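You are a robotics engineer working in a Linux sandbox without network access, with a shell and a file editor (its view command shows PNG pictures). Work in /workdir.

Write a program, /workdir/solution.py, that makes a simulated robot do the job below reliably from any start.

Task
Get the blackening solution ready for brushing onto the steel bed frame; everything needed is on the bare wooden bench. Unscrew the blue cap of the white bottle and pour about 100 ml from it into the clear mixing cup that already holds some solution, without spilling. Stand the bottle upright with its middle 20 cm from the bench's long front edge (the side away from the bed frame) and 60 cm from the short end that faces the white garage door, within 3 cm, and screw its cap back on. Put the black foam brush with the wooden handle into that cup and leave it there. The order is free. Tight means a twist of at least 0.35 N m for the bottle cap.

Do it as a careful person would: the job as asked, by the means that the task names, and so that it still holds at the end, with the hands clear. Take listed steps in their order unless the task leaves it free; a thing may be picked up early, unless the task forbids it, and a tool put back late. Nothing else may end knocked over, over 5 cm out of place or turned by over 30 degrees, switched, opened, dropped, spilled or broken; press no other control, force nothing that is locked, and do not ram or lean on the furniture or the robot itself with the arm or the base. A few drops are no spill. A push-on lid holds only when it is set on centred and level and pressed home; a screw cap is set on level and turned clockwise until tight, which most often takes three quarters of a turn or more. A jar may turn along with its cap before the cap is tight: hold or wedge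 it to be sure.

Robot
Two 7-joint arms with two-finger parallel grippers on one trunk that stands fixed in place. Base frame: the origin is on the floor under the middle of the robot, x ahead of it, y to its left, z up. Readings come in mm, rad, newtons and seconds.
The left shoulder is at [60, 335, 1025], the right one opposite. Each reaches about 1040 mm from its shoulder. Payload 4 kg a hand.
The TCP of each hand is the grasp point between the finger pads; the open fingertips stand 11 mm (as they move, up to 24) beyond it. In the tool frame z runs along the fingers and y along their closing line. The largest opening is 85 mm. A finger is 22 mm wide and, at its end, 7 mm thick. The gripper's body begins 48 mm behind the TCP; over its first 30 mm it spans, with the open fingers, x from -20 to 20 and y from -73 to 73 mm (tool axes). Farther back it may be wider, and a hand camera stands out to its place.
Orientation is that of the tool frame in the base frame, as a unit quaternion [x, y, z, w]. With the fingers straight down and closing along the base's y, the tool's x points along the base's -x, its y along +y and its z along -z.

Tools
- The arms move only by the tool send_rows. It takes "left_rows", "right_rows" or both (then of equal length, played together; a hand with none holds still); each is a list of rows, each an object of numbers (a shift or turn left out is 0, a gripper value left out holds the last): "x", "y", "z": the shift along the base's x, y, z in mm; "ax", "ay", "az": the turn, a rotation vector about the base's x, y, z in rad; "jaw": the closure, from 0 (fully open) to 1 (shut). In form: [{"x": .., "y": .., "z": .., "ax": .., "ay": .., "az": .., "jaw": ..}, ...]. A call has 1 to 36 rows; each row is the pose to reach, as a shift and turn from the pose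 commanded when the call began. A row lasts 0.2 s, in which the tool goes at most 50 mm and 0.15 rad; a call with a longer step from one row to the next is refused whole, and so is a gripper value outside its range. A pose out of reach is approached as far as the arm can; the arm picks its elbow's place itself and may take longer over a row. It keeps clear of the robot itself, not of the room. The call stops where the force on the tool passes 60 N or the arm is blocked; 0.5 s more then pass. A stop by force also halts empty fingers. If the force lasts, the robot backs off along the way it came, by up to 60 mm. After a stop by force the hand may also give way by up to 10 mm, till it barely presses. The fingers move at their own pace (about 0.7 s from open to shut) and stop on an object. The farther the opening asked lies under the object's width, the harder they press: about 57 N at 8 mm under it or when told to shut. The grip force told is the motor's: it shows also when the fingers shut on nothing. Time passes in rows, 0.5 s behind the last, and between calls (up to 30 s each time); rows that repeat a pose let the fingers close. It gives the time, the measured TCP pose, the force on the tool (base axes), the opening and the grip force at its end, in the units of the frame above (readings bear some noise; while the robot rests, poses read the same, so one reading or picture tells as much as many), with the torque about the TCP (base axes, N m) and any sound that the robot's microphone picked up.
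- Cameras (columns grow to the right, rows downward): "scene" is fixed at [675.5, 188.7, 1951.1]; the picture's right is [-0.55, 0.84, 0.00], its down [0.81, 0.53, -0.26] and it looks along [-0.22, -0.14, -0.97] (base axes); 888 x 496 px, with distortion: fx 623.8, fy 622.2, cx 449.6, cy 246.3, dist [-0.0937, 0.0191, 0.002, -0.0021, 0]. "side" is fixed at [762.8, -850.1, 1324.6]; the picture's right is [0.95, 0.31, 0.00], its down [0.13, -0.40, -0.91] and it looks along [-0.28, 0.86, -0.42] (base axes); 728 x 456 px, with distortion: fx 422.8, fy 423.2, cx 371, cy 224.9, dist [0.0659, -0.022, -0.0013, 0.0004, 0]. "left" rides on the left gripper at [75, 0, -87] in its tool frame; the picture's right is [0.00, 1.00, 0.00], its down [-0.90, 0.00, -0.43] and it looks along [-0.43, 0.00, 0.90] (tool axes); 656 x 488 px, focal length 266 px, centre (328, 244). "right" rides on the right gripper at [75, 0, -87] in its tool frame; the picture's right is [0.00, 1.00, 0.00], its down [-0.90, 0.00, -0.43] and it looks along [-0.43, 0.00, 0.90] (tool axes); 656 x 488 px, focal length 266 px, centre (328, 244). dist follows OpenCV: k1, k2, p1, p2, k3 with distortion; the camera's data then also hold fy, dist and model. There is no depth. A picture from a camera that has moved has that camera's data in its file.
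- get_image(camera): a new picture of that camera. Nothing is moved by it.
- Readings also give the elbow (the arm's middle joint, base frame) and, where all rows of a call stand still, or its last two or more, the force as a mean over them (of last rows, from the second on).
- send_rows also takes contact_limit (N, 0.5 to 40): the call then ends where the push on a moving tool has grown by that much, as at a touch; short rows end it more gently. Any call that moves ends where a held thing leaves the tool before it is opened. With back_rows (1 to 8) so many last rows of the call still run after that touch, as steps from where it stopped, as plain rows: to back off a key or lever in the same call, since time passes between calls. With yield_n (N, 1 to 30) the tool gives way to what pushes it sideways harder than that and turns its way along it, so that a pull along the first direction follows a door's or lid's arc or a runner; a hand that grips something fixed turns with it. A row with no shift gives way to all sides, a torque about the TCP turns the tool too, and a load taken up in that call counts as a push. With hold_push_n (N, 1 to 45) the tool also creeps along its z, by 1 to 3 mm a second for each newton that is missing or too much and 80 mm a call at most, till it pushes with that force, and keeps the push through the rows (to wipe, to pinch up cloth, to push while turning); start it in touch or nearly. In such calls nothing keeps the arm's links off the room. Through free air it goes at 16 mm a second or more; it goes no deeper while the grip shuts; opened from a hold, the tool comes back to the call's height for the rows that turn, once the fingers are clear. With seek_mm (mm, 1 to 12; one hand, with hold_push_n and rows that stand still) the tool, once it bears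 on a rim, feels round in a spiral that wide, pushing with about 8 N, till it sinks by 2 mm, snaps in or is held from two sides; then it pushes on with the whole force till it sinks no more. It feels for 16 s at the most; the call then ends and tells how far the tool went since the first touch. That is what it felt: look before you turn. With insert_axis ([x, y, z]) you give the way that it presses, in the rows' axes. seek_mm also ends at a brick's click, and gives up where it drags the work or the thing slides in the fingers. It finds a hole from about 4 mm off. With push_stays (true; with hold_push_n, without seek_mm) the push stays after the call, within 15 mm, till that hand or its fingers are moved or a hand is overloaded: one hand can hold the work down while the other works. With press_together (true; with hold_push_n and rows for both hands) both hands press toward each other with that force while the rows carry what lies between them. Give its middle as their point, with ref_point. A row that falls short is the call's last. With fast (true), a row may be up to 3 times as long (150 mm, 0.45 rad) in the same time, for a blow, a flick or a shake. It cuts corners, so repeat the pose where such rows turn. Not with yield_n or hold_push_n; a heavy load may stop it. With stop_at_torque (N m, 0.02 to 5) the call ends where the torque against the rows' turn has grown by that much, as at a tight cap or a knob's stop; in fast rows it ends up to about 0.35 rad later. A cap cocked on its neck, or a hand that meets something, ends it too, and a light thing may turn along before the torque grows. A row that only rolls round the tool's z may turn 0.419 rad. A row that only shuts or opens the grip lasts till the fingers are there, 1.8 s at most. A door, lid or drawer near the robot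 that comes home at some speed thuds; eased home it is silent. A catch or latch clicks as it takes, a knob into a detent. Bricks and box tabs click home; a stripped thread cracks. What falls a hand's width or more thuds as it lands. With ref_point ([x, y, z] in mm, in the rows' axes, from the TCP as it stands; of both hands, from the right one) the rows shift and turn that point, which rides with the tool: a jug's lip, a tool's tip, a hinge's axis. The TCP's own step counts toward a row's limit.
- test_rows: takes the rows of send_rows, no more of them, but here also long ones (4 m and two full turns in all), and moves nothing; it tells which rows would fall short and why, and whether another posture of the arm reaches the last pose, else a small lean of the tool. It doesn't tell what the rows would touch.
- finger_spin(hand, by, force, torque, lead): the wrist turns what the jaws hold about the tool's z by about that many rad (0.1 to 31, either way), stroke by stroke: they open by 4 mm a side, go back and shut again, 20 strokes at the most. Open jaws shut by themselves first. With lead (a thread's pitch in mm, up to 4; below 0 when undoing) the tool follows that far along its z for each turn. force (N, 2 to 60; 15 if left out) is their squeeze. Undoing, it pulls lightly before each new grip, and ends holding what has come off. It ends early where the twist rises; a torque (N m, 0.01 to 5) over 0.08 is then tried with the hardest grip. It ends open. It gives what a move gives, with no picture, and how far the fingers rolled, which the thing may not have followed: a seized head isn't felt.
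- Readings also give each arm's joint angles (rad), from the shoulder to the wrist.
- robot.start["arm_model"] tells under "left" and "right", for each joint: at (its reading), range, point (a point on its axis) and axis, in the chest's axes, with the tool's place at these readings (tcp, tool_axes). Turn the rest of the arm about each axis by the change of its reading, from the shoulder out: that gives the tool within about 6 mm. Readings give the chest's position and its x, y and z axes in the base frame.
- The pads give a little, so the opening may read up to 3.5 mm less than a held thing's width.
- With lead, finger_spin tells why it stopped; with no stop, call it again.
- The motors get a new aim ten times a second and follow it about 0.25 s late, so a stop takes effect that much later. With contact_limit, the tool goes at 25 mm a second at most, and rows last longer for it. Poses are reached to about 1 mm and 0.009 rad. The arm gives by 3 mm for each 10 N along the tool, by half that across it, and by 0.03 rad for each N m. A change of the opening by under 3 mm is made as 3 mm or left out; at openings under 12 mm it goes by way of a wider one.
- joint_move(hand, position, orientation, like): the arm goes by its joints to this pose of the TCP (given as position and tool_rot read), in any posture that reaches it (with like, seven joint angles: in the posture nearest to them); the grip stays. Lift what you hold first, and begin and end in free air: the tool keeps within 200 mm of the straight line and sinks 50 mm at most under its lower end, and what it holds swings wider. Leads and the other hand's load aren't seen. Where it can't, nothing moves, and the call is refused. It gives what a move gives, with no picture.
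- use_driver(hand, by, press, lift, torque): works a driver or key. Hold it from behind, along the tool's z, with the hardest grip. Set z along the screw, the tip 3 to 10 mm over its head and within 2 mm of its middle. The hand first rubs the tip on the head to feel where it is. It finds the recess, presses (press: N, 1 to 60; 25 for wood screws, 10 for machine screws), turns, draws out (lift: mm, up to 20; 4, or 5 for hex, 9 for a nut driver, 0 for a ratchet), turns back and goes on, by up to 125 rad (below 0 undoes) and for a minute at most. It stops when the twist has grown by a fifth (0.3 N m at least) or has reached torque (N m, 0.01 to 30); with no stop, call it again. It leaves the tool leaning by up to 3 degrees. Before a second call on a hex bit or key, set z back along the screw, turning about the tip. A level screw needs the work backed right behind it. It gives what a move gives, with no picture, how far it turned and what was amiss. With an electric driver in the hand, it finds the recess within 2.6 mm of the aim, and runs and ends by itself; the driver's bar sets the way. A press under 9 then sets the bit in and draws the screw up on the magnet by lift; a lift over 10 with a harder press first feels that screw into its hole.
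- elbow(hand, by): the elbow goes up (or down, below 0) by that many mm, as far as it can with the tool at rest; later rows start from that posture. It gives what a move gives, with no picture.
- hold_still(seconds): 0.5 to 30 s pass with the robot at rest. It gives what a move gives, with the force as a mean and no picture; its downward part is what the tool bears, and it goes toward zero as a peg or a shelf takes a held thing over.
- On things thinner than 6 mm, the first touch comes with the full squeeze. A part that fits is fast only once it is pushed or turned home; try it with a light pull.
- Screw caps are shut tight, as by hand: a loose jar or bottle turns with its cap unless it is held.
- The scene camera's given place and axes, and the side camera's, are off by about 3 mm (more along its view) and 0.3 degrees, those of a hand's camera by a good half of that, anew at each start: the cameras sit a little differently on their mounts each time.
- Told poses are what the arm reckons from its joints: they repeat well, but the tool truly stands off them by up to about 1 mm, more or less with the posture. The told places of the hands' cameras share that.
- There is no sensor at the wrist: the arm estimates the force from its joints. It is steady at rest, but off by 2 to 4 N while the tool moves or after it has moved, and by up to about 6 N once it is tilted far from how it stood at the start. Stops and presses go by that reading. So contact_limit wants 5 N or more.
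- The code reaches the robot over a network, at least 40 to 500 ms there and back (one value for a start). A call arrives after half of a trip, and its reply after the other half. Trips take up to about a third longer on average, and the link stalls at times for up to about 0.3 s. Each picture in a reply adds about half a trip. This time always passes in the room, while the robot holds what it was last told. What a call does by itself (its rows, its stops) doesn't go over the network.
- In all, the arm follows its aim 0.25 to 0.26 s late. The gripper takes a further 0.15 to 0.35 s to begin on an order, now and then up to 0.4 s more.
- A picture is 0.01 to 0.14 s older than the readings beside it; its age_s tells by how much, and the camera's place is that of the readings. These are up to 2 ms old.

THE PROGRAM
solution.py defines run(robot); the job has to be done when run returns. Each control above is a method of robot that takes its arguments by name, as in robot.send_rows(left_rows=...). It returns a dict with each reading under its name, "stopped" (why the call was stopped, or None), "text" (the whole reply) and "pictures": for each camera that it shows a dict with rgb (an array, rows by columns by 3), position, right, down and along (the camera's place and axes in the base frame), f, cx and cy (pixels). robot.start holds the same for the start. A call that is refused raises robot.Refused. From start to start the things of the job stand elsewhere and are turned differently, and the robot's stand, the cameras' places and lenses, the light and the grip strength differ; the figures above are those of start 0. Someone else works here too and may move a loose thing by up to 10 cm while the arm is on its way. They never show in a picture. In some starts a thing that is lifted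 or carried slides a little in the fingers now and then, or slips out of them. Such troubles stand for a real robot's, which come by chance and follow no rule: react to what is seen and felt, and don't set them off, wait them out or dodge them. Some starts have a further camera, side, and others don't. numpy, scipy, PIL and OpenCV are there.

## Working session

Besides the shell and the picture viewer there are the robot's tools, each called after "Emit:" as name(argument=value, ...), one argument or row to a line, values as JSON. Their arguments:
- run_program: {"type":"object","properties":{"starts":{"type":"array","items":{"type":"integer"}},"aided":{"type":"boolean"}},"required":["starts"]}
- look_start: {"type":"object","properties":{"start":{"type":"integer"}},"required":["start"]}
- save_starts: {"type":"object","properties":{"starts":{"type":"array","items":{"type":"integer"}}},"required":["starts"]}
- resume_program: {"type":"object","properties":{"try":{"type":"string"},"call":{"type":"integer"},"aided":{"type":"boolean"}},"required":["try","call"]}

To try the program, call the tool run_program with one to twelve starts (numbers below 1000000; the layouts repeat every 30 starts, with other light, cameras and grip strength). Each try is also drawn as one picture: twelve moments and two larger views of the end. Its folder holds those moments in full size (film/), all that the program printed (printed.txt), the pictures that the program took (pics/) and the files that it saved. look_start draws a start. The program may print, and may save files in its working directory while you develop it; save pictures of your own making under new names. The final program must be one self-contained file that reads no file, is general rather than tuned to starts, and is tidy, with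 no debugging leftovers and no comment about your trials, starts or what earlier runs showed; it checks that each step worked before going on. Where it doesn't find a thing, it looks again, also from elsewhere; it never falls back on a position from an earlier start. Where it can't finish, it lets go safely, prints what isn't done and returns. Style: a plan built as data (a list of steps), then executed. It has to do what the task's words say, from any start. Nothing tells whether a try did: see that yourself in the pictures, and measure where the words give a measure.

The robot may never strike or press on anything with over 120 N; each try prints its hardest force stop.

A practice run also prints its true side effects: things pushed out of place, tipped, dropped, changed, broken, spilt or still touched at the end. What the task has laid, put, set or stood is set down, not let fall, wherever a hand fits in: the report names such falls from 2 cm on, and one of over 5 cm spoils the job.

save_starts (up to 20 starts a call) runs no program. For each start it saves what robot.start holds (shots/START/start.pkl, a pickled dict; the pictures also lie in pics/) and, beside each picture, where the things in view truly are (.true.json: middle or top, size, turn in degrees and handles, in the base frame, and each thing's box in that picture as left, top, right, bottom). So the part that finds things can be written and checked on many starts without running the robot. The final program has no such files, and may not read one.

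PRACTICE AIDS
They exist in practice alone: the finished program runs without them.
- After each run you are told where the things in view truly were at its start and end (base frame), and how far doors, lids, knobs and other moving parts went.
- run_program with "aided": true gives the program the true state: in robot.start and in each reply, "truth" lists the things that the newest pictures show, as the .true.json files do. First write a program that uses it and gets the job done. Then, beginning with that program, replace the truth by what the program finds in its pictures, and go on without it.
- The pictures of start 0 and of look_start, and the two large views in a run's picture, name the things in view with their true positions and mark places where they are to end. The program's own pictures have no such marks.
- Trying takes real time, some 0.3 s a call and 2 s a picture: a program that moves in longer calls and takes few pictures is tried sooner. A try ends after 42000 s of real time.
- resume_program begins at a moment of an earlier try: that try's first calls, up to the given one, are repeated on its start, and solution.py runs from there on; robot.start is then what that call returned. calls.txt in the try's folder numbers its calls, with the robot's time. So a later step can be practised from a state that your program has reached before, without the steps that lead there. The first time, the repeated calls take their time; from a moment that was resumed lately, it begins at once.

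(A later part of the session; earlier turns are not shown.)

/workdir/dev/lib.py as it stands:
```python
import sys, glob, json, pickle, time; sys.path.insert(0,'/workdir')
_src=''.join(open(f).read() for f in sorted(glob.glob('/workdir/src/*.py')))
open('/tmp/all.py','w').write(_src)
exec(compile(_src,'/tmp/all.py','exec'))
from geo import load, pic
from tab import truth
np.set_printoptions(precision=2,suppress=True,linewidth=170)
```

```bash
cd /workdir && cat src/e_hand.py
```

```text
# ---------------------------------------------------------------- moving

FULL_OPENING = 85.0
NO_BALLS = np.zeros((0, 4))


def strain(margin, least, ample):
    """The cost of a margin: 0 where it is ample, 1 at the least that will do, endless below that."""
    return np.where(margin < least, np.inf, (np.maximum(ample - margin, 0) / (ample - least)) ** 2)


def listed(values):
    return [float(v) for v in values]


class Link:
    """The robot with its newest readings."""

    def __init__(self, robot):
        self.robot, self.readings = robot, robot.start

    def call(self, control, **arguments):
        try:
            reply = getattr(self.robot, control)(**arguments)
        except self.robot.Refused as refusal:
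            raise Refusal(f"{control} was refused: {refusal}")
        if "left_position" in reply:
            self.readings = reply
        return reply

    def picture(self, camera):
        return self.call("get_image", camera=camera)["pictures"][camera]


class Hand:
    """One hand with its arm. Its load is what it holds, as balls in the tool frame."""

    def __init__(self, link, name):
        self.link, self.name, self.arm = link, name, Arm(link.robot.start, name)
        self.room, self.other, self.load = None, None, NO_BALLS

    def read(self, key):
        return np.array(self.link.readings[f"{self.name}_{key}"], float)

    @property
    def p(self):
        return self.read("position")

    @property
    def R(self):
        return Rotation.from_quat(self.read("tool_rot")).as_matrix()

    @property
    def width(self):
        return float(self.read("grip_width"))

    @property
    def body(self):
        return np.vstack([hand_balls(self.width), self.load])

    @property
    def balls(self):
        return self.arm.balls(self.p, self.R, self.read("elbow"), self.body)

    def view(self, *in_front):
        picture = self.link.picture(self.name)
        return View(picture, [self.p + block @ self.R.T for block in hand_blocks(self.width)] + list(in_front))

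    def gap(self, p, R, elbow, body, skip, others):
        balls = self.arm.balls(p, R, elbow, body)
        return np.minimum(self.room.clearance(balls, skip), gap_between(balls, others))

    def reach(self, p, R):
        """What it costs that each path, a row of poses, comes near the arm's limits; and the elbow along it."""
        q, elbow, ease = self.arm.solve(p, R)
        jumps = np.abs(np.diff(q, axis=-2)).max((-1, -2), initial=0) > 1.3
        return np.where(jumps, np.inf, strain(ease.min(-1), 8, 60)), elbow

    def cost(self, p, R, body, skip=(), others=NO_BALLS, least=6.0, ample=45.0):
        """The cost of each path: how near it comes to the arm's limits and to what is in the way."""
        R = np.broadcast_to(R, p.shape + (3,))
        cost, elbow = self.reach(p, R)
        for batch in np.array_split(np.flatnonzero(np.isfinite(cost)), 1 + p.size // 15000):
            cost[batch] += strain(self.gap(p[batch], R[batch], elbow[batch], body, skip, others).min(-1), least, ample)
        return cost

    def send(self, rows, **options):
        return self.link.call("send_rows", **{f"{self.name}_rows": rows}, **options)

    def rows(self, p, R):
        moves = np.c_[p - self.p, turn_vector(R @ self.R.T)]
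        return [dict(zip(("x", "y", "z", "ax", "ay", "az"), listed(move))) for move in moves]

    def follow(self, p, R, step=35.0, swing=0.12, **options):
        """Goes through the poses, at most step and swing a row. Tells whether it was stopped on the way."""
        p = np.vstack([self.p, p])
        R = np.concatenate([[self.R], np.broadcast_to(R, (len(p) - 1, 3, 3))])
        shifts, turns = np.diff(p, axis=0), turn_vector(R[1:] @ np.swapaxes(R[:-1], 1, 2))
        marks = np.append(0, np.cumsum(np.maximum(norm(shifts) / step, norm(turns) / swing) + 1e-6))
        count = int(np.ceil(marks[-1]))
        index = np.interp(np.append(np.arange(count) + 0.5, count) / count * marks[-1], marks, np.arange(len(p)))
        k = np.minimum(index.astype(int), len(shifts) - 1)
        p, R = p[k] + (index - k)[:, None] * shifts[k], turn(turns[k], index - k) @ R[k]
        for part in np.array_split(np.arange(len(p)), 1 + len(p) // 22):
            stopped = self.send(self.rows(p[part], R[part]), **options)["stopped"]
            if stopped:
                note(self.name, "stopped:", stopped, self.p, self.read("force"))  #dbg
                return stopped
        return None

    def go(self, p, R=None, **pace):
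        """Goes through the poses and makes sure that it has arrived."""
        p = np.reshape(p, (-1, 3))
        R = np.broadcast_to(self.R if R is None else R, p.shape + (3,))
        stopped = self.follow(p, R, **pace)
        if stopped or norm(self.p - p[-1]) > 8 or norm(turn_vector(R[-1] @ self.R.T)) > 0.06:
            note(self.name, "short", self.p, p[-1], self.read("joint angles"), self.link.readings["text"][-300:])  #dbg
            raise Trouble(f"the {self.name} hand did not get there ({stopped or 'out of reach'})")

    def touch(self, p, force=7.0, step=2.0):
        """Creeps straight toward p. Tells whether it has met something."""
        return bool(self.follow([p], self.R, step=step, contact_limit=force))

    def grip(self, opening):
        """Asks for that opening and waits for the fingers."""
        self.send([{"jaw": float(np.clip(1 - opening / FULL_OPENING, 0, 1))}] * 3)

    def roll(self, angle):
        """Turns about the tool's z."""
        count = int(np.ceil(abs(angle) / 0.35))
        turns = np.outer(np.arange(1, count + 1) / count * angle, self.R[:, 2])
        if self.send([dict(zip(("ax", "ay", "az"), listed(v))) for v in turns])["stopped"]:
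            raise Trouble(f"the {self.name} hand could not roll")

    def plan_travel(self, p, R):
        """The cheapest way to the pose: straight up, by the joints through some postures, straight down.

        A load is kept low and over the bench's bare front part.
        """
        q, body = self.read("joint angles"), self.body
        others = np.vstack([self.other.balls, self.arm.stand])
        heights = np.array([0.0, 50, 110, 180, 260])

        def column(p, R):
            path = p + heights[:, None, None] * np.linspace(0, 1, 6)[:, None] * UP
            R = np.broadcast_to(R, path.shape + (3,))
            angles, elbow, ease = self.arm.solve(path, R)
            gap = self.gap(path, R, elbow, body, (), others)
            fine = (ease.min(1) >= min(ease[0, 0], 8) - 1) & (gap.min(1) >= min(gap[0, 0], 15) - 4)
            fine &= np.abs(np.diff(angles, axis=1)).max((1, 2)) < 0.6
            return angles[:, -1], np.flatnonzero(fine)

        def best_way(i, j, postures):
            legs = np.diff(postures, axis=1)
            paths = postures[:, :-1, None] + np.linspace(0, 1, 24)[:, None] * legs[:, :, None]
            tcp, axes, elbow = self.arm.forward(paths)
            gap = self.gap(tcp, axes, elbow, body, (), others).min((1, 2))
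            cost = (2 * strain(gap, 15, 65) + (heights[i] + heights[j]) / 800 + np.abs(legs).max(-1).sum(-1) / 12
                    + norm(np.diff(tcp, axis=2)).sum((1, 2)) / 2500)
            if len(self.load):
                astray = ramp(np.abs(self.room.bench.measure(tcp)[..., 0] - 170), 80, 200)
                cost += 1.5 * astray.mean((1, 2)) + (tcp[..., 2].max((1, 2)) - max(p[2], self.p[2])) / 250
            k = np.argmin(cost)
            return cost[k], heights[i[k]], heights[j[k]], postures[k, 1:]

        tops, rises = column(self.p, self.R)
        overs, lifts = column(p, R)
        tops += q - tops[0]
        i, j = grid(rises, lifts)
        best = best_way(i, j, np.stack([tops[i], overs[j]], 1))
        random = np.random.default_rng(0)
        for spread in (0.6, 1.0, 1.4):
            if best[0] < 1.2:
                break
            i, j = random.choice(rises, 250), random.choice(lifts, 250)
            via = tops[i] + random.uniform(0.1, 0.9, (250, 7)) * (overs[j] - tops[i])
            via += spread * random.normal(0, (0.3, 0.3, 0.2, 0.3, 0.4, 0.4, 0.4), (250, 7))
            via = np.clip(via, 0.2 - self.arm.limit, self.arm.limit - 0.2)
            via[:, 3] = np.maximum(via[:, 3], 0.4)
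            best = min(best, best_way(i, j, np.stack([tops[i], via, overs[j]], 1)), key=lambda way: way[0])
        return best

    def travel(self, p, R):
        """Goes to the pose through free air, into the posture with the elbow up."""
        cost, rise, lift, postures = self.plan_travel(p, R)
        note(self.name, "travel", p, "cost %.2f" % cost, rise, lift, len(postures), postures[-1])  #dbg
        if not np.isfinite(cost):
            raise NoWay(f"there is no free way for the {self.name} hand")
        if rise:
            self.go(self.p + rise * UP)
        stops = [self.read("joint angles")]
        for posture in postures:
            legs = 1 + int(np.max(np.abs(posture - stops[-1]) / (1.3, 1.3, 1.3, 1.3, 1.6, 1.6, 3.2)))
            stops += list(np.linspace(stops[-1], posture, legs + 1)[1:])
        poses = [self.arm.forward(stop)[:2] for stop in stops[1:-1]] + [(p + lift * UP, R)]
        for posture, pose in zip(stops[1:], poses):
            self.swing(posture, *pose)
        if lift or norm(self.p - p) > 3:
            self.go(p, R)

    def swing(self, posture, p, R):
        """Goes by the joints to the posture or, where the robot won't, by rows along the same way."""
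        try:
            stopped = self.link.call("joint_move", hand=self.name, position=listed(p), like=listed(posture),
                                     orientation=listed(Rotation.from_matrix(R).as_quat()))["stopped"]
        except Refusal:
            note("joint_move refused", self.read("joint angles"), posture)  #dbg
            stopped = self.follow(*self.arm.forward(np.linspace(self.read("joint angles"), posture, 12)[1:])[:2])
        if np.abs(self.read("joint angles") - posture).max() > 0.15: note("posture off", self.read("joint angles"), posture)  #dbg
        if stopped or norm(self.p - p) > 25:
            note("swing stopped", stopped, self.p, p)  #dbg
            raise Trouble(f"the {self.name} arm was stopped on its way ({stopped or 'out of reach'})")

    def upright(self, p, wrist=None):
        """The tool's axes for pointing straight down at p, with the last joint at that angle or about as it is."""
        if wrist is None:
            wrist = np.clip(self.read("joint angles")[6], -2.4, 2.4)
        R = tool_axes(rad(np.arange(0, 360, 2.0)), np.pi / 2)
        return R[np.argmin(np.abs(self.arm.solve(np.tile(p, (len(R), 1)), R)[0][:, 6] - wrist))]

    def park(self):
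        """Goes out of the way of the other arm and of the scene camera."""
        rest = self.arm.shoulder + (305, np.sign(self.arm.shoulder[1]) * 215, 130)
        if norm(self.p - rest) > 60:
            self.travel(rest, self.upright(rest))
```

```bash
cd /workdir && cat src/f_plan.py
```

```text
# ---------------------------------------------------------------- planning

GRIP_PITCH, GRIP_HEIGHT, GRIP_SHORT, STAND_OFF = rad(13), 83.0, 2.0, 115.0
CAP_GRIP, CAP_LOOK, CAP_OPENING, BENCH_SHY, WRIST_END = 7.0, 91.0, 52.0, 2.0, 2.6
LOW_CARRY, HIGH_CARRY = 26.0, RIM_HEIGHT + 26
LIP_BEYOND, LIP_CLEARANCE, DRY_TILT, MOST_TILT = 2.0, 11.0, rad(56), rad(108)
BRUSH_OPENING, NARROW_OPENING, BRUSH_STAND_OFF, BRUSH_CARRY, HANDLE_END = 64.0, 32.0, 100.0, 40.0, -62.0

BOTTLE_BALLS = np.vstack([np.c_[26 * heading(rad(np.arange(0, 360, 45.0))) + 11 * UP, np.full(8, 12.0)],
                          [(0, 0, 38, 38), (0, 0, 76, 38), (0, 0, 112, 38), (0, 0, 145, 22), (0, 0, 160, 19)]])
CAP_BALLS = np.array([(0.0, 0.0, 14.0, 20.0)])
TURNING_HAND = np.array([(0, 0, 10, 35), (0, 0, -50, 70), (0, 0, -125, 110), (0, 0, -240, 55)], float)
BRUSH_BALLS = np.array([(x, 0, 0, 8) for x in (-80, -60, -40, -20, 0, 20)]
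                       + [(x, y, 0, 10) for x in (31, 47, 63, 79) for y in (-17, 0, 17)], float)


class Grip:
    """Where a held thing's frame lies in the tool frame."""

    def __init__(self, tool_p, tool_R):
        """From the tool's pose in the thing's frame."""
        self.tool_p, self.tool_R = tool_p, tool_R

    def tool(self, p, R):
        """The tool's pose with the thing at p, R."""
        return p + apply(R, self.tool_p), R @ self.tool_R

    def thing(self, p, R):
        """The thing's pose with the tool at p, R."""
        R = R @ np.swapaxes(self.tool_R, -1, -2)
        return p - apply(R, self.tool_p), R

    def after(self, p, R):
        """The grip after the thing has slid to p, R in its own frame."""
        return Grip((self.tool_p - p) @ R, R.T @ self.tool_R)

    def load(self, balls):
        return place_balls(balls, *self.thing(np.zeros(3), np.eye(3)))


SIDE_GRIP = Grip(np.array([-GRIP_SHORT, 0, GRIP_HEIGHT]), tool_axes(0.0, GRIP_PITCH))


def slid(slide):
    """The foot and axes of a bottle whose mouth has gone forward, aside and up, and that leans forward, by so much."""
    axes = turn((0, 1, 0), slide[..., 3])
    return slide[..., :3] + NECK_TOP * (UP - axes[..., 2]), axes


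def cheapest(cost, what):
    if not np.isfinite(cost).any():
        raise NoWay(f"there is no way to {what}")
    return np.argmin(cost)


def side_approach(xy, yaw, back):
    """The tool's pose that far back from holding the standing bottle."""
    return SIDE_GRIP.tool(on_bench(xy) - np.asarray(back)[..., None] * heading(yaw), turn(UP, yaw))


def side_costs(hand, xy):
    """Directions from which to take or leave the bottle standing at xy, and their costs.

    As a last resort the hand passes under the cup's rim, where the cup is narrower than its post.
    """
    yaws = rad(np.arange(-120, 121, 5.0))
    p, R = side_approach(xy, yaws[:, None], np.linspace(0, STAND_OFF, 4))
    p = np.concatenate([p, p[:, -1:] + 60 * UP], 1)
    body, skip = hand_balls(FULL_OPENING), ("bottle", "bench", "brush")
    under_rim = 2 + hand.cost(p, R, body, skip + ("cup",)) + 3 * hand.cost(p, R, body, skip, least=-8)
    return yaws, np.minimum(hand.cost(p, R, body, skip), under_rim)


def least_gap(gaps):
    """The least gap along each way; one that is too small at the start has the first quarter of the way to grow."""
    return (gaps + np.maximum(8 - gaps[:, :1], 0) * ramp(np.linspace(0, 1, gaps.shape[1]), 0.25, 0)).min(1)


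def plan_level_way(hand, grip, balls, width, start, end, lifts, skip):
    """A way between two places (x, y, height, yaw) for a held thing with these balls: its cost and the tool's poses."""
    t, bends, others = np.linspace(0, 1, 13)[:, None], (-140.0, -75, -35, 0, 35, 75, 140), hand.other.balls
    dx, dy, lift, dyaw = grid(bends, bends, lifts, rad([-35, 0, 35]))
    way = start + t * (end - start) + 4 * t * (1 - t) * np.c_[dx, dy, 0 * dx, dyaw][:, None]
    way[..., 2] = lift[:, None]
    way = np.concatenate([np.tile(start, (len(way), 1, 1)), way, np.tile(end, (len(way), 1, 1))], 1)
    at, axes = on_bench(way, way[..., 2]), turn(UP, way[..., 3])
    p, R = grip.tool(at, axes)
    cost, elbow = hand.reach(p, R)
    cost += (np.hypot(dx, dy) / 400 + np.abs(dyaw) / 4 + (lift - min(lifts)) / 250
             + np.mean((np.maximum(100 - hand.room.bench.measure(way)[..., 0], 0) / 45) ** 2, 1))
    fine = np.isfinite(cost)
    load = place_balls(balls, at[fine, 1:-1], axes[fine, 1:-1])
    load_gaps = np.minimum(hand.room.clearance(load, skip), gap_between(load, others))
    hand_gaps = hand.gap(p[fine, 1:], R[fine, 1:], elbow[fine, 1:], hand_balls(width), skip, others)
    cost[fine] += strain(least_gap(load_gaps), 6, 26) + strain(least_gap(hand_gaps), 6, 45)
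    best = np.argmin(cost)
    return cost[best], (p[best, 1:-1], R[best, 1:-1])


def plan_carry(hand, grip, start, end):
    """The cost of carrying the bottle between two places, and the way."""
    lifts = [lift for lift in (LOW_CARRY, 50.0, HIGH_CARRY, HIGH_CARRY + 60) if lift >= max(start[2], end[2]) - 12]
    return plan_level_way(hand, grip, BOTTLE_BALLS, hand.width, start, end, lifts or [start[2]], ("bottle", "bench"))


def best_carry(hand, grip, start, ends, costs, what):
    """Among the cheapest ends, the best one together with the way there."""
    best = (np.inf,)
    for k in np.argsort(costs)[:10]:
        if costs[k] < best[0]:
            cost, way = plan_carry(hand, grip, start, ends[k])
            best = min(best, (costs[k] + 0.5 * cost, ends[k], way), key=lambda choice: choice[0])
    if not np.isfinite(best[0]):
        raise NoWay(f"there is no way to {what}")
    return best[1:]


def standing_gap(room, xy):
    """How far the bottle would stand from other things at each place."""
    return room.clearance(place_balls(BOTTLE_BALLS, on_bench(xy), np.eye(3)), ("bottle", "bench"))


def over_cap(hand, xy, top):
    """The tool's poses for holding, and for looking at, a cap whose top is that high at each place."""
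    p = on_bench(xy[..., None, :], top + np.array([CAP_GRIP, CAP_LOOK + 20]))
    toward = p[..., :1, :] - hand.arm.shoulder
    return p, tool_axes(np.arctan2(toward[..., 1], toward[..., 0]), np.pi / 2)


def work_costs(left, right, places):
    """The cost of working the cap with the bottle at each place (x, y, height, yaw)."""
    room, taking = left.room, NO_BALLS
    if room.cap is not None:
        taking = place_balls(TURNING_HAND, *over_cap(right, room.cap, CAP_HEIGHT)).reshape(-1, 4)
    p, R = side_approach(places[:, None], places[:, None, 3], np.array([0, 40.0]))
    bottles = place_balls(BOTTLE_BALLS, on_bench(places), np.eye(3))
    return (right.cost(*over_cap(right, places, CAP_TOP), TURNING_HAND, ("bottle",))
            + left.cost(p, R, hand_balls(FULL_OPENING), ("bottle", "bench", "brush"), taking)
            + strain(np.minimum(standing_gap(room, places), gap_between(bottles, taking)), 10, 45)
            + strain(room.bench.measure(places)[:, 0], BOTTLE_RADIUS + 12, BOTTLE_RADIUS + 45)
            + 2 * np.maximum(places[:, 3] - rad(10), 0))


def plan_work_spot(left, right, grip, start):
    """Where to stand the bottle so that both hands can work on it, and the way there."""
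    from_front, from_end, yaw = grid(np.arange(55, 230, 20.0), np.arange(350, 950, 30.0), rad(np.arange(-80, 26, 15.0)))
    places = np.c_[left.room.bench.point(from_front, from_end), 0 * yaw, yaw]
    costs = work_costs(left, right, places) + norm(places[:, :2] - start[:2]) / 1200 + np.abs(yaw - start[3]) / 10
    return best_carry(left, grip, start, places, costs, "stand the bottle within reach of both hands")


def plan_cap_spot(hand):
    """A bare place on the bench for the cap, well away from the other hand."""
    from_front, from_end = grid(np.arange(45, 260, 15.0), np.arange(400, 1200, 20.0))
    xy = hand.room.bench.point(from_front, from_end)
    p, R = over_cap(hand, xy, CAP_HEIGHT)
    apart = gap_between(place_balls(TURNING_HAND, p, R).reshape(len(xy), -1, 4), hand.other.balls)
    costs = (hand.cost(p, R, TURNING_HAND, ("bench", "cap"), least=-15) + strain(apart, 15, 150)
             + strain(from_front, 30, 120) + norm(xy - hand.arm.shoulder[:2]) / 1000)
    return xy[cheapest(costs, "lay the cap down")]


def pour_poses(grip, cup, yaw, side, tilt):
    """The tool's pose with the bottle tilted to one side of its heading, clear of the rim.

    Upright, the bottle is beside the cup; as it tilts, its lip comes over the cup's middle.
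    """
    tilt = np.asarray(tilt, float)
    back = NECK_TOP - np.linspace(0, NECK_TOP, 85)
    bulge = np.interp(NECK_TOP - back, *BOTTLE.T) - NECK_RADIUS
    sine, cosine = np.sin(tilt)[..., None], np.cos(tilt)[..., None]
    over_cup = bulge * cosine - back * sine > -LIP_BEYOND - RIM_RADIUS - LIP_CLEARANCE
    height = RIM_HEIGHT + LIP_CLEARANCE + 15 * ramp(tilt, rad(40), 0)
    height = height + np.max((back * cosine + bulge * sine) * over_cup, -1)
    side = np.asarray(side, float)[..., None]
    R = turn(side * heading(yaw), tilt) @ turn(UP, yaw)
    beyond = LIP_BEYOND - 60 * ramp(tilt, rad(45), 0)[..., None]
    lip = on_bench(cup, height) + beyond * side * heading(yaw - np.pi / 2)
    p, R = grip.tool(lip - apply(R, NECK_TOP * UP - side * (0, NECK_RADIUS, 0)), R)
    balls = place_balls(hand_balls(2 * BOTTLE_RADIUS), p, R)
    room = (balls[..., 3] + LIP_CLEARANCE) ** 2 - np.maximum(norm(balls[..., :2] - cup) - RIM_RADIUS, 0) ** 2
    lift = (BENCH_TOP + RIM_HEIGHT + np.sqrt(np.abs(room)) - balls[..., 2]) * (room > 0)
    return p + lift.max(-1, initial=0)[..., None] * UP, R


CAMERA_AT = np.array([75.0, 0.0, -87.0])
CAMERA_AXES = np.array([[0, 1, 0], [-0.903, 0, -0.429], [-0.429, 0, 0.903]])


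def watch_costs(hand, cup):
    """Poses from which the hand's camera looks down into the cup, past its own fingers, and their costs."""
    toward = cup - hand.arm.shoulder[:2]
    look, distance, steep, down, aside, roll = grid(
        np.arctan2(toward[1], toward[0]) + rad(np.arange(-100, 101, 20.0)), (280, 330, 390), rad([55, 60, 66]),
        rad([0, 8, 16, 24]), rad([-32, -16, 0, 16, 32]), rad(np.arange(-135, 181, 45.0)))
    sight = tool_axes(look, steep, roll)
    eye = on_bench(cup, 35) + 40 * heading(look) - distance[:, None] * sight[..., 2]
    R = sight @ turn((0, 1, 0), down) @ turn((1, 0, 0), aside)
    p = eye - apply(R, CAMERA_AT)
    seen = (rings([(0, 42), (RIM_HEIGHT, RIM_RADIUS + 8)], on_bench(cup)) - eye[:, None]) @ R @ CAMERA_AXES.T
    u, v = np.moveaxis(seen[..., :2] / np.maximum(seen[..., 2:], 1e-3), -1, 0)
    fine = (np.abs(u).max(1) < 1.0) & (v.min(1) > -0.85) & ((v - 0.3 * np.abs(u)).max(1) < 0.03)
    fine &= norm((p + 14 * R[..., 2])[:, :2] - cup) > RIM_RADIUS + 25
    p, R, eye = p[fine], R[fine], eye[fine]
    cost = hand.cost(p[:, None] + np.array([0, 50.0])[:, None] * UP, R[:, None], hand.body, ("bottle",), least=15)
    cost += ((distance - 280) / 300 + 2 * np.abs(steep - rad(61)) + np.abs(aside) / 5 + np.abs(roll) / 20)[fine]
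    order = np.argsort(cost)[:min(900, np.isfinite(cost).sum())]
    return p[order], R[order], eye[order], cost[order]


def in_sight(eyes, cup, balls):
    """For each eye, the share of the liquid's far edge that the balls leave free."""
    away = np.arctan2(cup[1] - eyes[:, 1], cup[0] - eyes[:, 0])
    edge = on_bench(cup, 45) + 41 * heading(away[:, None] + rad(np.arange(-50, 51, 12.5)))
    ray = eyes[:, None] - edge
    ray /= norm(ray)[..., None]
    offsets = balls[:, :3] - edge[..., None, :]
    passing = norm(offsets) ** 2 - np.einsum("erbi,eri->erb", offsets, ray) ** 2
    return np.all(passing > balls[:, 3] ** 2, -1).mean(-1)


def plan_pour(left, right, grip, start, spurned):
    """The heading and side for pouring, the way there, and the pose from which the right hand watches.

    Spurned are places from which watching has failed.
    """
    room, cup = left.room, left.room.cup
    yaws, sides = grid(rad(np.arange(-100, 101, 10.0)), (-1, 1))
    tilts = rad([0, 22, 45, 68, 88, np.degrees(MOST_TILT)])
    p, R = pour_poses(grip, cup, yaws[:, None], sides[:, None], tilts)
    loads = place_balls(grip.load(BOTTLE_BALLS), p, R)
    costs = (left.cost(p, R, hand_balls(left.width), ("bottle", "cup"))
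             + strain(room.clearance(loads, ("bottle", "cup")).min(1), 12, 40)
             + np.abs(yaws - rad(-25)) / 6)
    watch_p, watch_R, eye, watch_cost = watch_costs(right, cup)
    for place in spurned:
        watch_cost += 2 * ramp(norm(eye - place), 130, 30)
    watcher = right.arm.balls(watch_p, watch_R, right.arm.solve(watch_p, watch_R)[1], right.body)
    best = (np.inf,)
    for k in np.argsort(costs)[:24]:
        if not len(watch_cost) or costs[k] + watch_cost.min() >= best[0]:
            break
        pourer = left.arm.balls(p[k], R[k], left.arm.solve(p[k], R[k])[1], left.body)
        watching = (watch_cost + strain(gap_between(watcher, pourer.reshape(-1, 4)), 20, 70)
                    + strain(in_sight(eye, cup, pourer[3:5].reshape(-1, 4)), 0.3, 0.9))
        w = np.argmin(watching)
        if costs[k] + watching[w] < best[0]:
            foot = grip.thing(p[k, 0], R[k, 0])[0]
            cost, way = plan_carry(left, grip, start, np.r_[foot - BENCH_TOP * UP, yaws[k]])
            choice = (costs[k] + watching[w] + 0.5 * cost, yaws[k], sides[k], way, (watch_p[w], watch_R[w]))
            if choice[0] < best[0]: info = (costs[k], watch_cost[w], watching[w], in_sight(eye[w:w + 1], cup, pourer[3:5].reshape(-1, 4))[0], *(eye[w] - on_bench(cup)), *watch_R[w][:, 2])  #dbg
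            best = min(best, choice, key=lambda c: c[0])
    if not np.isfinite(best[0]):
        raise NoWay("there is no way to pour into the cup and watch it")
    note("pour plan cost %.2f yaw %d side %d" % (best[0], np.degrees(best[1]), best[2]), np.array(info))  #dbg
    return best[1:]


def brush_grip(along, pitch, roll=0.0, slant=0.0):
    """The grip on the lying brush's handle, with the fingertips just off the bench; a slant about it adds reach."""
    reach, R = finger_reach(2 * HANDLE_RADIUS), turn((1, 0, 0), slant)
    height = reach * np.sin(pitch) + 11 * abs(np.cos(pitch)) + 1.5 + 16 * abs(slant)
    return Grip(R @ (along - (reach - 16) * np.cos(pitch), 0, height - FOAM_HEIGHT / 2), R @ tool_axes(0.0, pitch, roll))


DIP_GRIPS = [brush_grip(HANDLE_END, pitch) for pitch in rad([42, 50, 58])]
RELAY_GRIPS = [brush_grip(along, *how) for along, slants in ((0, [0, -9, 9]), (HANDLE_END, [0]))
               for how in zip(*grid(rad([50, 70, 90, 110, 130]), (0, np.pi), rad(slants)))]
LEANS = rad([0, -14, 14])

# A hand takes the lying brush with a grip and carries it, level, to an end.
# A dip is the yaw and the lean for going on from there into the cup.
Move = namedtuple("Move", "hand grip end cost dip")


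def swung(slide):
    """The frame of a brush whose handle has gone forward and aside between the pads, and has turned, by so much."""
    axes = turn((0, 1, 0), slide[..., 2])
    return slide * (1, 1, 0) + HANDLE_END * ((1, 0, 0) - axes[..., 0]), axes


def way_in(p, R):
    """The way of the open hand to the handle."""
    return p[..., None, :] - np.array([BRUSH_STAND_OFF, 60, 25, 0])[:, None] * R[..., None, :, 2]


def pick_costs(hand, grip, poses, opening=BRUSH_OPENING):
    """The cost of getting to the handle of the brush that lies at each pose."""
    p, R = grip.tool(*level(poses))
    path = np.concatenate([way_in(p, R), p[:, None] + BRUSH_CARRY * UP], 1)
    return hand.cost(path, R[:, None], hand_balls(opening), ("brush", "bench"), hand.other.balls, 0, 25)


def best_opening(hand, grip, brush):
    """The cost of getting to the handle of the brush at that pose, and the opening; a narrow one is for tight places."""
    return min((pick_costs(hand, grip, brush[None], opening)[0] + penalty, opening)
               for opening, penalty in ((BRUSH_OPENING, 0.0), (NARROW_OPENING, 1.0)))


def resting_costs(room, poses):
    """What it costs that the brush at each pose is near other things, or near an edge that it could fall over."""
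    balls = place_balls(BRUSH_BALLS, *level(poses))
    return (strain(room.clearance(balls, ("brush", "bench")), 12, 50)
            + 1.5 * strain(room.bench.measure(balls).min((1, 2)), 20, 130))


def dipping(cup, yaw, lean, height):
    """The frame of the brush with its foam down in the cup's middle, and that high over the cup's floor."""
    R = turn(UP, yaw) @ turn((0, 1, 0), np.pi / 2 + lean)
    return on_bench(cup, CUP_FLOOR + FOAM_LENGTH / 2 + height) - (BRUSH_LENGTH - FOAM_LENGTH) / 2 * R[..., 0], R


def backing_away(p, R):
    """The way of the open hand from the brush in the cup."""
    return p[..., None, :] - np.array([40, 90.0])[:, None] * R[..., None, :, 2]


def dip_costs(hand, grip, yaw, lean):
    """The cost of lowering the brush into the cup, and of backing away, for each yaw and lean."""
    p, R = grip.tool(*dipping(hand.room.cup, yaw[:, None], lean[:, None], np.linspace(HIGH_CARRY, 0, 3)))
    path = np.concatenate([p, backing_away(p[:, -1], R[:, 0])], 1)
    return hand.cost(path, R, hand_balls(BRUSH_OPENING), ("brush",), hand.other.balls, 4, 20) + 3 * lean ** 2


def brush_yaw(axes):
    """The direction that the foam has when the brush is tilted back to level."""
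    return np.arctan2(-axes[..., 0, 1], axes[..., 1, 1])


def rising(poses, middle, axes):
    """The frames of the brush from level at the poses to hanging in those frames; the foam goes up first, then across."""
    t = np.linspace(0, 1, 11)
    turned, shifted = ramp(t, 0.1, 1), np.c_[ramp(t, 0.4, 1), ramp(t, 0.4, 1), ramp(t, 0, 0.5)]
    spin, pitch = wrap(brush_yaw(axes) - poses[..., 2]), np.arctan2(-axes[..., 2, 0], axes[..., 2, 2])
    R = turn(UP, poses[..., 2:] + spin[..., None] * turned) @ turn((0, 1, 0), pitch[..., None] * turned)
    first, last = (p + Brush.TIP * frame[..., 0] for p, frame in (level(poses, BRUSH_CARRY), (middle, axes)))
    return first[..., None, :] + shifted * (last - first)[..., None, :] - Brush.TIP * R[..., 0], R


def rising_costs(hand, grip, frames):
    return (hand.cost(*grip.tool(*frames), hand_balls(2 * HANDLE_RADIUS), ("brush",), hand.other.balls)
            + strain(hand.room.clearance(place_balls(BRUSH_BALLS, *frames), ("brush",)).min(1), 6, 25))


def stages(hand, grip, xy, distances, yaws):
    """Poses for the level brush with its foam's end at those distances from a place, and their costs."""
    around, away, yaw = grid(rad(np.arange(0, 360, 30.0)), distances, yaws)
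    poses = np.c_[xy + (away[:, None] * heading(around) - Brush.TIP * heading(yaw))[:, :2], yaw]
    return poses, resting_costs(hand.room, poses) + 0.5 * pick_costs(hand, grip, poses)


def plan_dips(hand, grip, yaws):
    """Poses beside the cup for the level brush, the cost of going on from each into the cup, and the yaw and lean there."""
    poses, costs = stages(hand, grip, hand.room.cup, (100, 140), yaws)
    best = np.argsort(costs)[:min(200, np.isfinite(costs).sum())]
    index, spin, lean = grid(best, rad(np.arange(-160, 161, 40.0)), LEANS)
    poses, yaw = poses[index], poses[index, 2] + spin
    costs = costs[index] + dip_costs(hand, grip, yaw, lean) + np.abs(spin) / 4
    fine = np.flatnonzero(np.isfinite(costs))
    costs[fine] += rising_costs(hand, grip, rising(poses[fine], *dipping(hand.room.cup, yaw[fine], lean[fine], HIGH_CARRY)))
    best = np.argsort(costs)[:np.isfinite(costs).sum()]
    best = best[np.unique(index[best], return_index=True)[1]]
    return poses[best], costs[best], np.c_[yaw, lean][best]


def plan_sinking(hand, grip):
    """The way on which the lifted brush gets level again, close over a free part of the bench."""
    middle, axes = grip.thing(hand.p, hand.R)
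    tip, yaw = middle + Brush.TIP * axes[:, 0], brush_yaw(axes)
    poses, costs = stages(hand, grip, tip[:2], np.arange(20, 301, 40.0), yaw + rad(np.arange(-160, 161, 20.0)))
    poses, costs = poses[np.isfinite(costs)], costs[np.isfinite(costs)]
    middles, frames = (part[:, -2::-1] for part in rising(poses, middle, axes))
    costs += rising_costs(hand, grip, (middles, frames)) + distance_costs(np.append(middle[:2], yaw), poses)
    best = cheapest(costs, "lay the brush down")
    return grip.tool(middles[best], frames[best])


def distance_costs(starts, ends):
    return norm(ends[..., :2] - starts[..., :2]) / 600 + np.abs(ends[..., 2] - starts[..., 2]) / 8


def few_cheapest(costs, poses, count):
    """Which of the brush's poses are the cheapest among those that lie well apart."""
    chosen = []
    while len(chosen) < count and np.isfinite(costs).any():
        chosen.append(np.argmin(costs))
        costs = np.where(distance_costs(poses[chosen[-1]], poses) < 0.15, np.inf, costs)
    return chosen


def guess_costs(brush, moves):
    """The cost of each of one grip's moves from that pose, as if nothing stood in the straight way."""
    costs = moves.cost + best_opening(moves.hand, moves.grip, brush)[0] + distance_costs(brush, moves.end)
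    fine = np.flatnonzero(np.isfinite(costs))
    straight = brush + np.linspace(0, 1, 9)[:, None] * (moves.end[fine, None] - brush)
    costs[fine] += moves.hand.reach(*moves.grip.tool(*level(straight, BRUSH_CARRY)))[0]
    return costs


def plan_brush_way(brush, move):
    """The cost of carrying the level brush from that pose to the move's end, and the way."""
    start, end = np.insert(brush, 2, BRUSH_CARRY), np.insert(move.end, 2, BRUSH_CARRY)
    return plan_level_way(move.hand, move.grip, BRUSH_BALLS, 2 * HANDLE_RADIUS, start, end, [BRUSH_CARRY],
                          ("brush", "bench"))


def best_move(brush, choices):
    """The best move from that pose, with its whole cost."""
    guesses, best = [], Move(None, None, None, np.inf, None)
    for moves in choices:
        costs = guess_costs(brush, moves)
        guesses += [Move(moves.hand, moves.grip, moves.end[k], costs[k], moves.dip[k])
                    for k in few_cheapest(costs, moves.end, 6)]
    for move in sorted(guesses, key=lambda guess: guess.cost)[:60]:
        if move.cost < best.cost:
            best = min(best, move._replace(cost=move.cost + 0.5 * plan_brush_way(brush, move)[0]), key=lambda m: m.cost)
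    return best


def plan_pick(hands, brush, missed):
    """How to move the lying brush on; the hands and grips that have missed it come last.

    Where no grip leads from here into the cup, the move has no dip: the brush is laid down at its end and taken anew.
    """
    room, yaws = hands[0].room, brush[2] + rad(np.arange(-280, 281, 20.0))
    dips = [Move(hand, grip, *plan_dips(hand, grip, yaws)) for hand in hands for grip in DIP_GRIPS]

    def relays(rests, onward):
        costs = onward + resting_costs(room, rests) + 0.6
        return [Move(hand, grip, rests, costs + pick_costs(hand, grip, rests) + grip.tool_R[:2, 2] ** 2 @ (1, 80),
                     [None] * len(rests)) for hand in hands for grip in RELAY_GRIPS]

    from_front, from_end, yaw = grid((80, 120, 160, 200), np.arange(250, 1000, 60.0), yaws)
    rests = np.c_[room.bench.point(from_front, from_end), yaw]
    rests = rests[np.isfinite(resting_costs(room, rests))]
    onward = np.min([pick_costs(moves.hand, moves.grip, rests)
                     + (moves.cost + distance_costs(rests[:, None], moves.end)).min(1, initial=np.inf)
                     for moves in dips], 0)
    rests, onward = rests[np.isfinite(onward)], onward[np.isfinite(onward)]
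    rests = rests[few_cheapest(np.min([guess_costs(brush, moves) for moves in relays(rests, onward)], 0), rests, 24)]
    choices = dips + relays(rests, np.array([best_move(rest, dips).cost for rest in rests]))
    move = best_move(brush, [moves._replace(cost=moves.cost + 0.7 * missed.count(moves[:2])) for moves in choices])
    if not np.isfinite(move.cost):
        raise NoWay("there is no way to take the brush")
    m = move; note("brush plan %.2f" % m.cost, m.hand.name, "along %d pitch %d rolled %d%s" % (m.grip.tool_p[0], np.degrees(np.arccos(m.grip.tool_R[0, 2])), m.grip.tool_R[1, 1] > 0, "SLANT" * int(abs(m.grip.tool_R[1, 2]) > 0.01)), "by", m.end - brush, "to", room.bench.measure(m.end), "yaw %d" % np.degrees(wrap(m.end[2])), "RELAY" if m.dip is None else "spin %d lean %d" % tuple(np.degrees([m.dip[0] - m.end[2], m.dip[1]])))  #dbg
    return move
```

```bash
cd /workdir && cat dev/flow5.py; ls dev; cat dev/pours.py; cat dev/wet.py
```

```text
import sys; sys.path.insert(0,'/workdir/dev')
from flow3 import *
def ctl(g,b,least,stop,tg,sub,hold):
    def f(s):
        w=100
        while w>stop and s.th<105:
            s.by(max(g*w-b,least),0.05); w=s.read()
        for _ in range(3):
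            st=s.th; s.tilt(st-17,0.1); w=s.read(2.5)
            if not hasattr(s,'first'): s.first=s.V0-s.V
            if w<10: break
            s.tops+=1; s.tilt(st-2.9,0.05); s.tilt(tf(ret(st)-tg*w+sub),0.05)
            if hold: s.run(hold+s.trip)
    return f
def ev(a,N=100,extra=0):
    S=[Sim(i+1000*m,m,extra) for m in range(3) for i in range(N)]
    for s in S: ctl(*a)(s)
    v=np.array([s.V0-s.V for s in S]); c=np.array([s.cling for s in S]); f=np.array([s.first for s in S]); n=np.array([s.tops for s in S]); t=n>0
    print('%-40s first %3.0f±%4.1f final %3.0f±%4.1f [%3.0f %3.0f] >120 %2.0f%% | top %2.0f%% x%.1f -> %3.0f±%2.0f | cling %4.1f p95 %4.1f | qmax %.0f'%(a,f.mean(),f.std(),v.mean(),v.std(),v.min(),v.max(),100*np.mean(v>120),100*t.mean(),n[t].mean(),v[t].mean(),v[t].std(),c.mean(),np.percentile(c,95),np.mean([s.qmax for s in S])),flush=True)
if __name__=='__main__':
  for a in [(0.5,0,8,5,0.7,0,1),(0.55,5,8,5,0.7,0,1),(0.6,10,8,5,0.7,0,1),(0.7,15,8,5,0.7,0,1),(0.7,15,8,8,0.7,0,1),(0.8,25,8,5,0.7,0,1),(0.8,25,4,3,0.7,0,1),(0.7,15,4,3,0.7,0,1),
            (0.6,0,8,10,0.7,0,1),(0.6,0,8,10,0.7,0,0),(0.9,25,8,8,0.7,0,0.5),(0.7,15,8,5,0.7,0,0),(0.7,15,8,5,1,0,0),(0.7,15,8,5,0.7,10,1)]: ev(a)
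  ev((0.7,15,8,5,0.7,0,1),extra=120); ev((0.7,15,8,5,0.7,0,1),extra=-50)
b1.py
base.py
c1.py
c2.py
c2e.py
c3.py
c4.py
c5.py
c6.py
c7.py
crop.py
d1.py
drib.py
e1.py
e2.py
ed.py
ends.py
flow.py
flow2.py
flow3.py
flow4.py
flow5.py
h1.py
h2.py
h3.py
h4.py
h5.py
h6.py
inhand.json
k1.py
k2.py
layouts.npy
lib.py
maps.py
mk.sh
mont.py
notes.txt
p1.py
p10.py
p11.py
p12.py
p13.py
p2.py
p3.py
p4.py
p5.py
p6.py
p7.py
p8.py
p9.py
pours.py
q1.py
s1.py
s2.py
s3.py
s4.py
s5.py
solution_final1.py
src_final1
src_run017
src_run018
src_run025
t1.py
t2.py
t3.py
t4.py
t5.py
t6.py
t7.py
t8.py
t9.py
unwrap.py
watchpics.py
wet.py
x_brush.py
x_grip.py
x_hand.py
x_hang.py
x_narrow.py
x_slant.py
import sys,re,glob
for pat in sys.argv[1:]:
  for f in sorted(glob.glob('/workdir/runs/%s_start*/notes.txt'%pat)):
    rows=[tuple(map(float,m)) for m in re.findall(r't ([\d.]+) tilt ([\d.]+) holds (\d+) level [\d.]+ clear [\d.]+ cup [\d.]+ ml (-?\d+)',open(f).read())]
    if not rows: continue
    k=next((i for i,r in enumerate(rows) if i>1 and r[3]>3),0)
    print(f.split('/')[3],'held %d |'%rows[0][3],' '.join('%+.1fs %d:%d'%(r[0]-rows[k][0],r[2],r[3]) for r in rows[k:]))
"""wet.py RUN...: the bench round the cup, from above, after the pour against before -> pics/z.png"""
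import sys; sys.path.insert(0,'/workdir/dev')
from lib import *
import os
ims=[]
for run in sys.argv[1:]:
  for d in sorted(glob.glob(f'/workdir/runs/{run}_start*')):
    s=d.split('start')[1]
    calls=[l.split()[3] for l in open(d+'/calls.txt') if l.strip() and l.split()[0].isdigit()]
    pics=sorted(p for p in glob.glob(d+'/pics/*.png') if not os.path.basename(p).startswith('000'))
    idx=[i for i,c in enumerate(calls) if c=='get_image']
    holds=[i for i,c in enumerate(calls) if c=='hold_still']
    if not holds: continue
    def L(p):
        j=json.load(open(p[:-3]+'json')); j['rgb']=cv2.imread(p)[...,::-1].copy(); return j
    scenes=[(i,p) for i,p in zip(idx,pics) if 'scene' in p]
    before=[p for i,p in scenes if i<holds[0]]; after=[p for i,p in scenes if i>holds[-1]]
    if not after: continue
    b=L(before[1]); v=View(b); room=Room(find_bench([View(L(p)) for p in before[:2]]+[View(L(d+'/pics/000_%s.png'%h)) for h in ('left','right')]))
    cup,val=max((find_round(cup_score,View(L(p)),room) for p in before[:3]),key=lambda r:r[1])
    a=L(after[-1]) 
    g=np.arange(-130,131,1.25); pts=on_bench(cup+np.stack(np.meshgrid(-g,-g,indexing='ij'),-1))
    im=View.at(a['rgb'].astype(np.float32),v.project(pts))[...,::-1].clip(0,255).astype(np.uint8).copy()
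    cv2.putText(im,s,(4,18),0,0.6,(0,0,255),2); ims.append(im)
C=9 if len(ims)>12 else 6
while len(ims)%C: ims.append(np.zeros_like(ims[0]))
cv2.imwrite('/workdir/pics/z.png',np.vstack([np.hstack(ims[i:i+C]) for i in range(0,len(ims),C)]))
```

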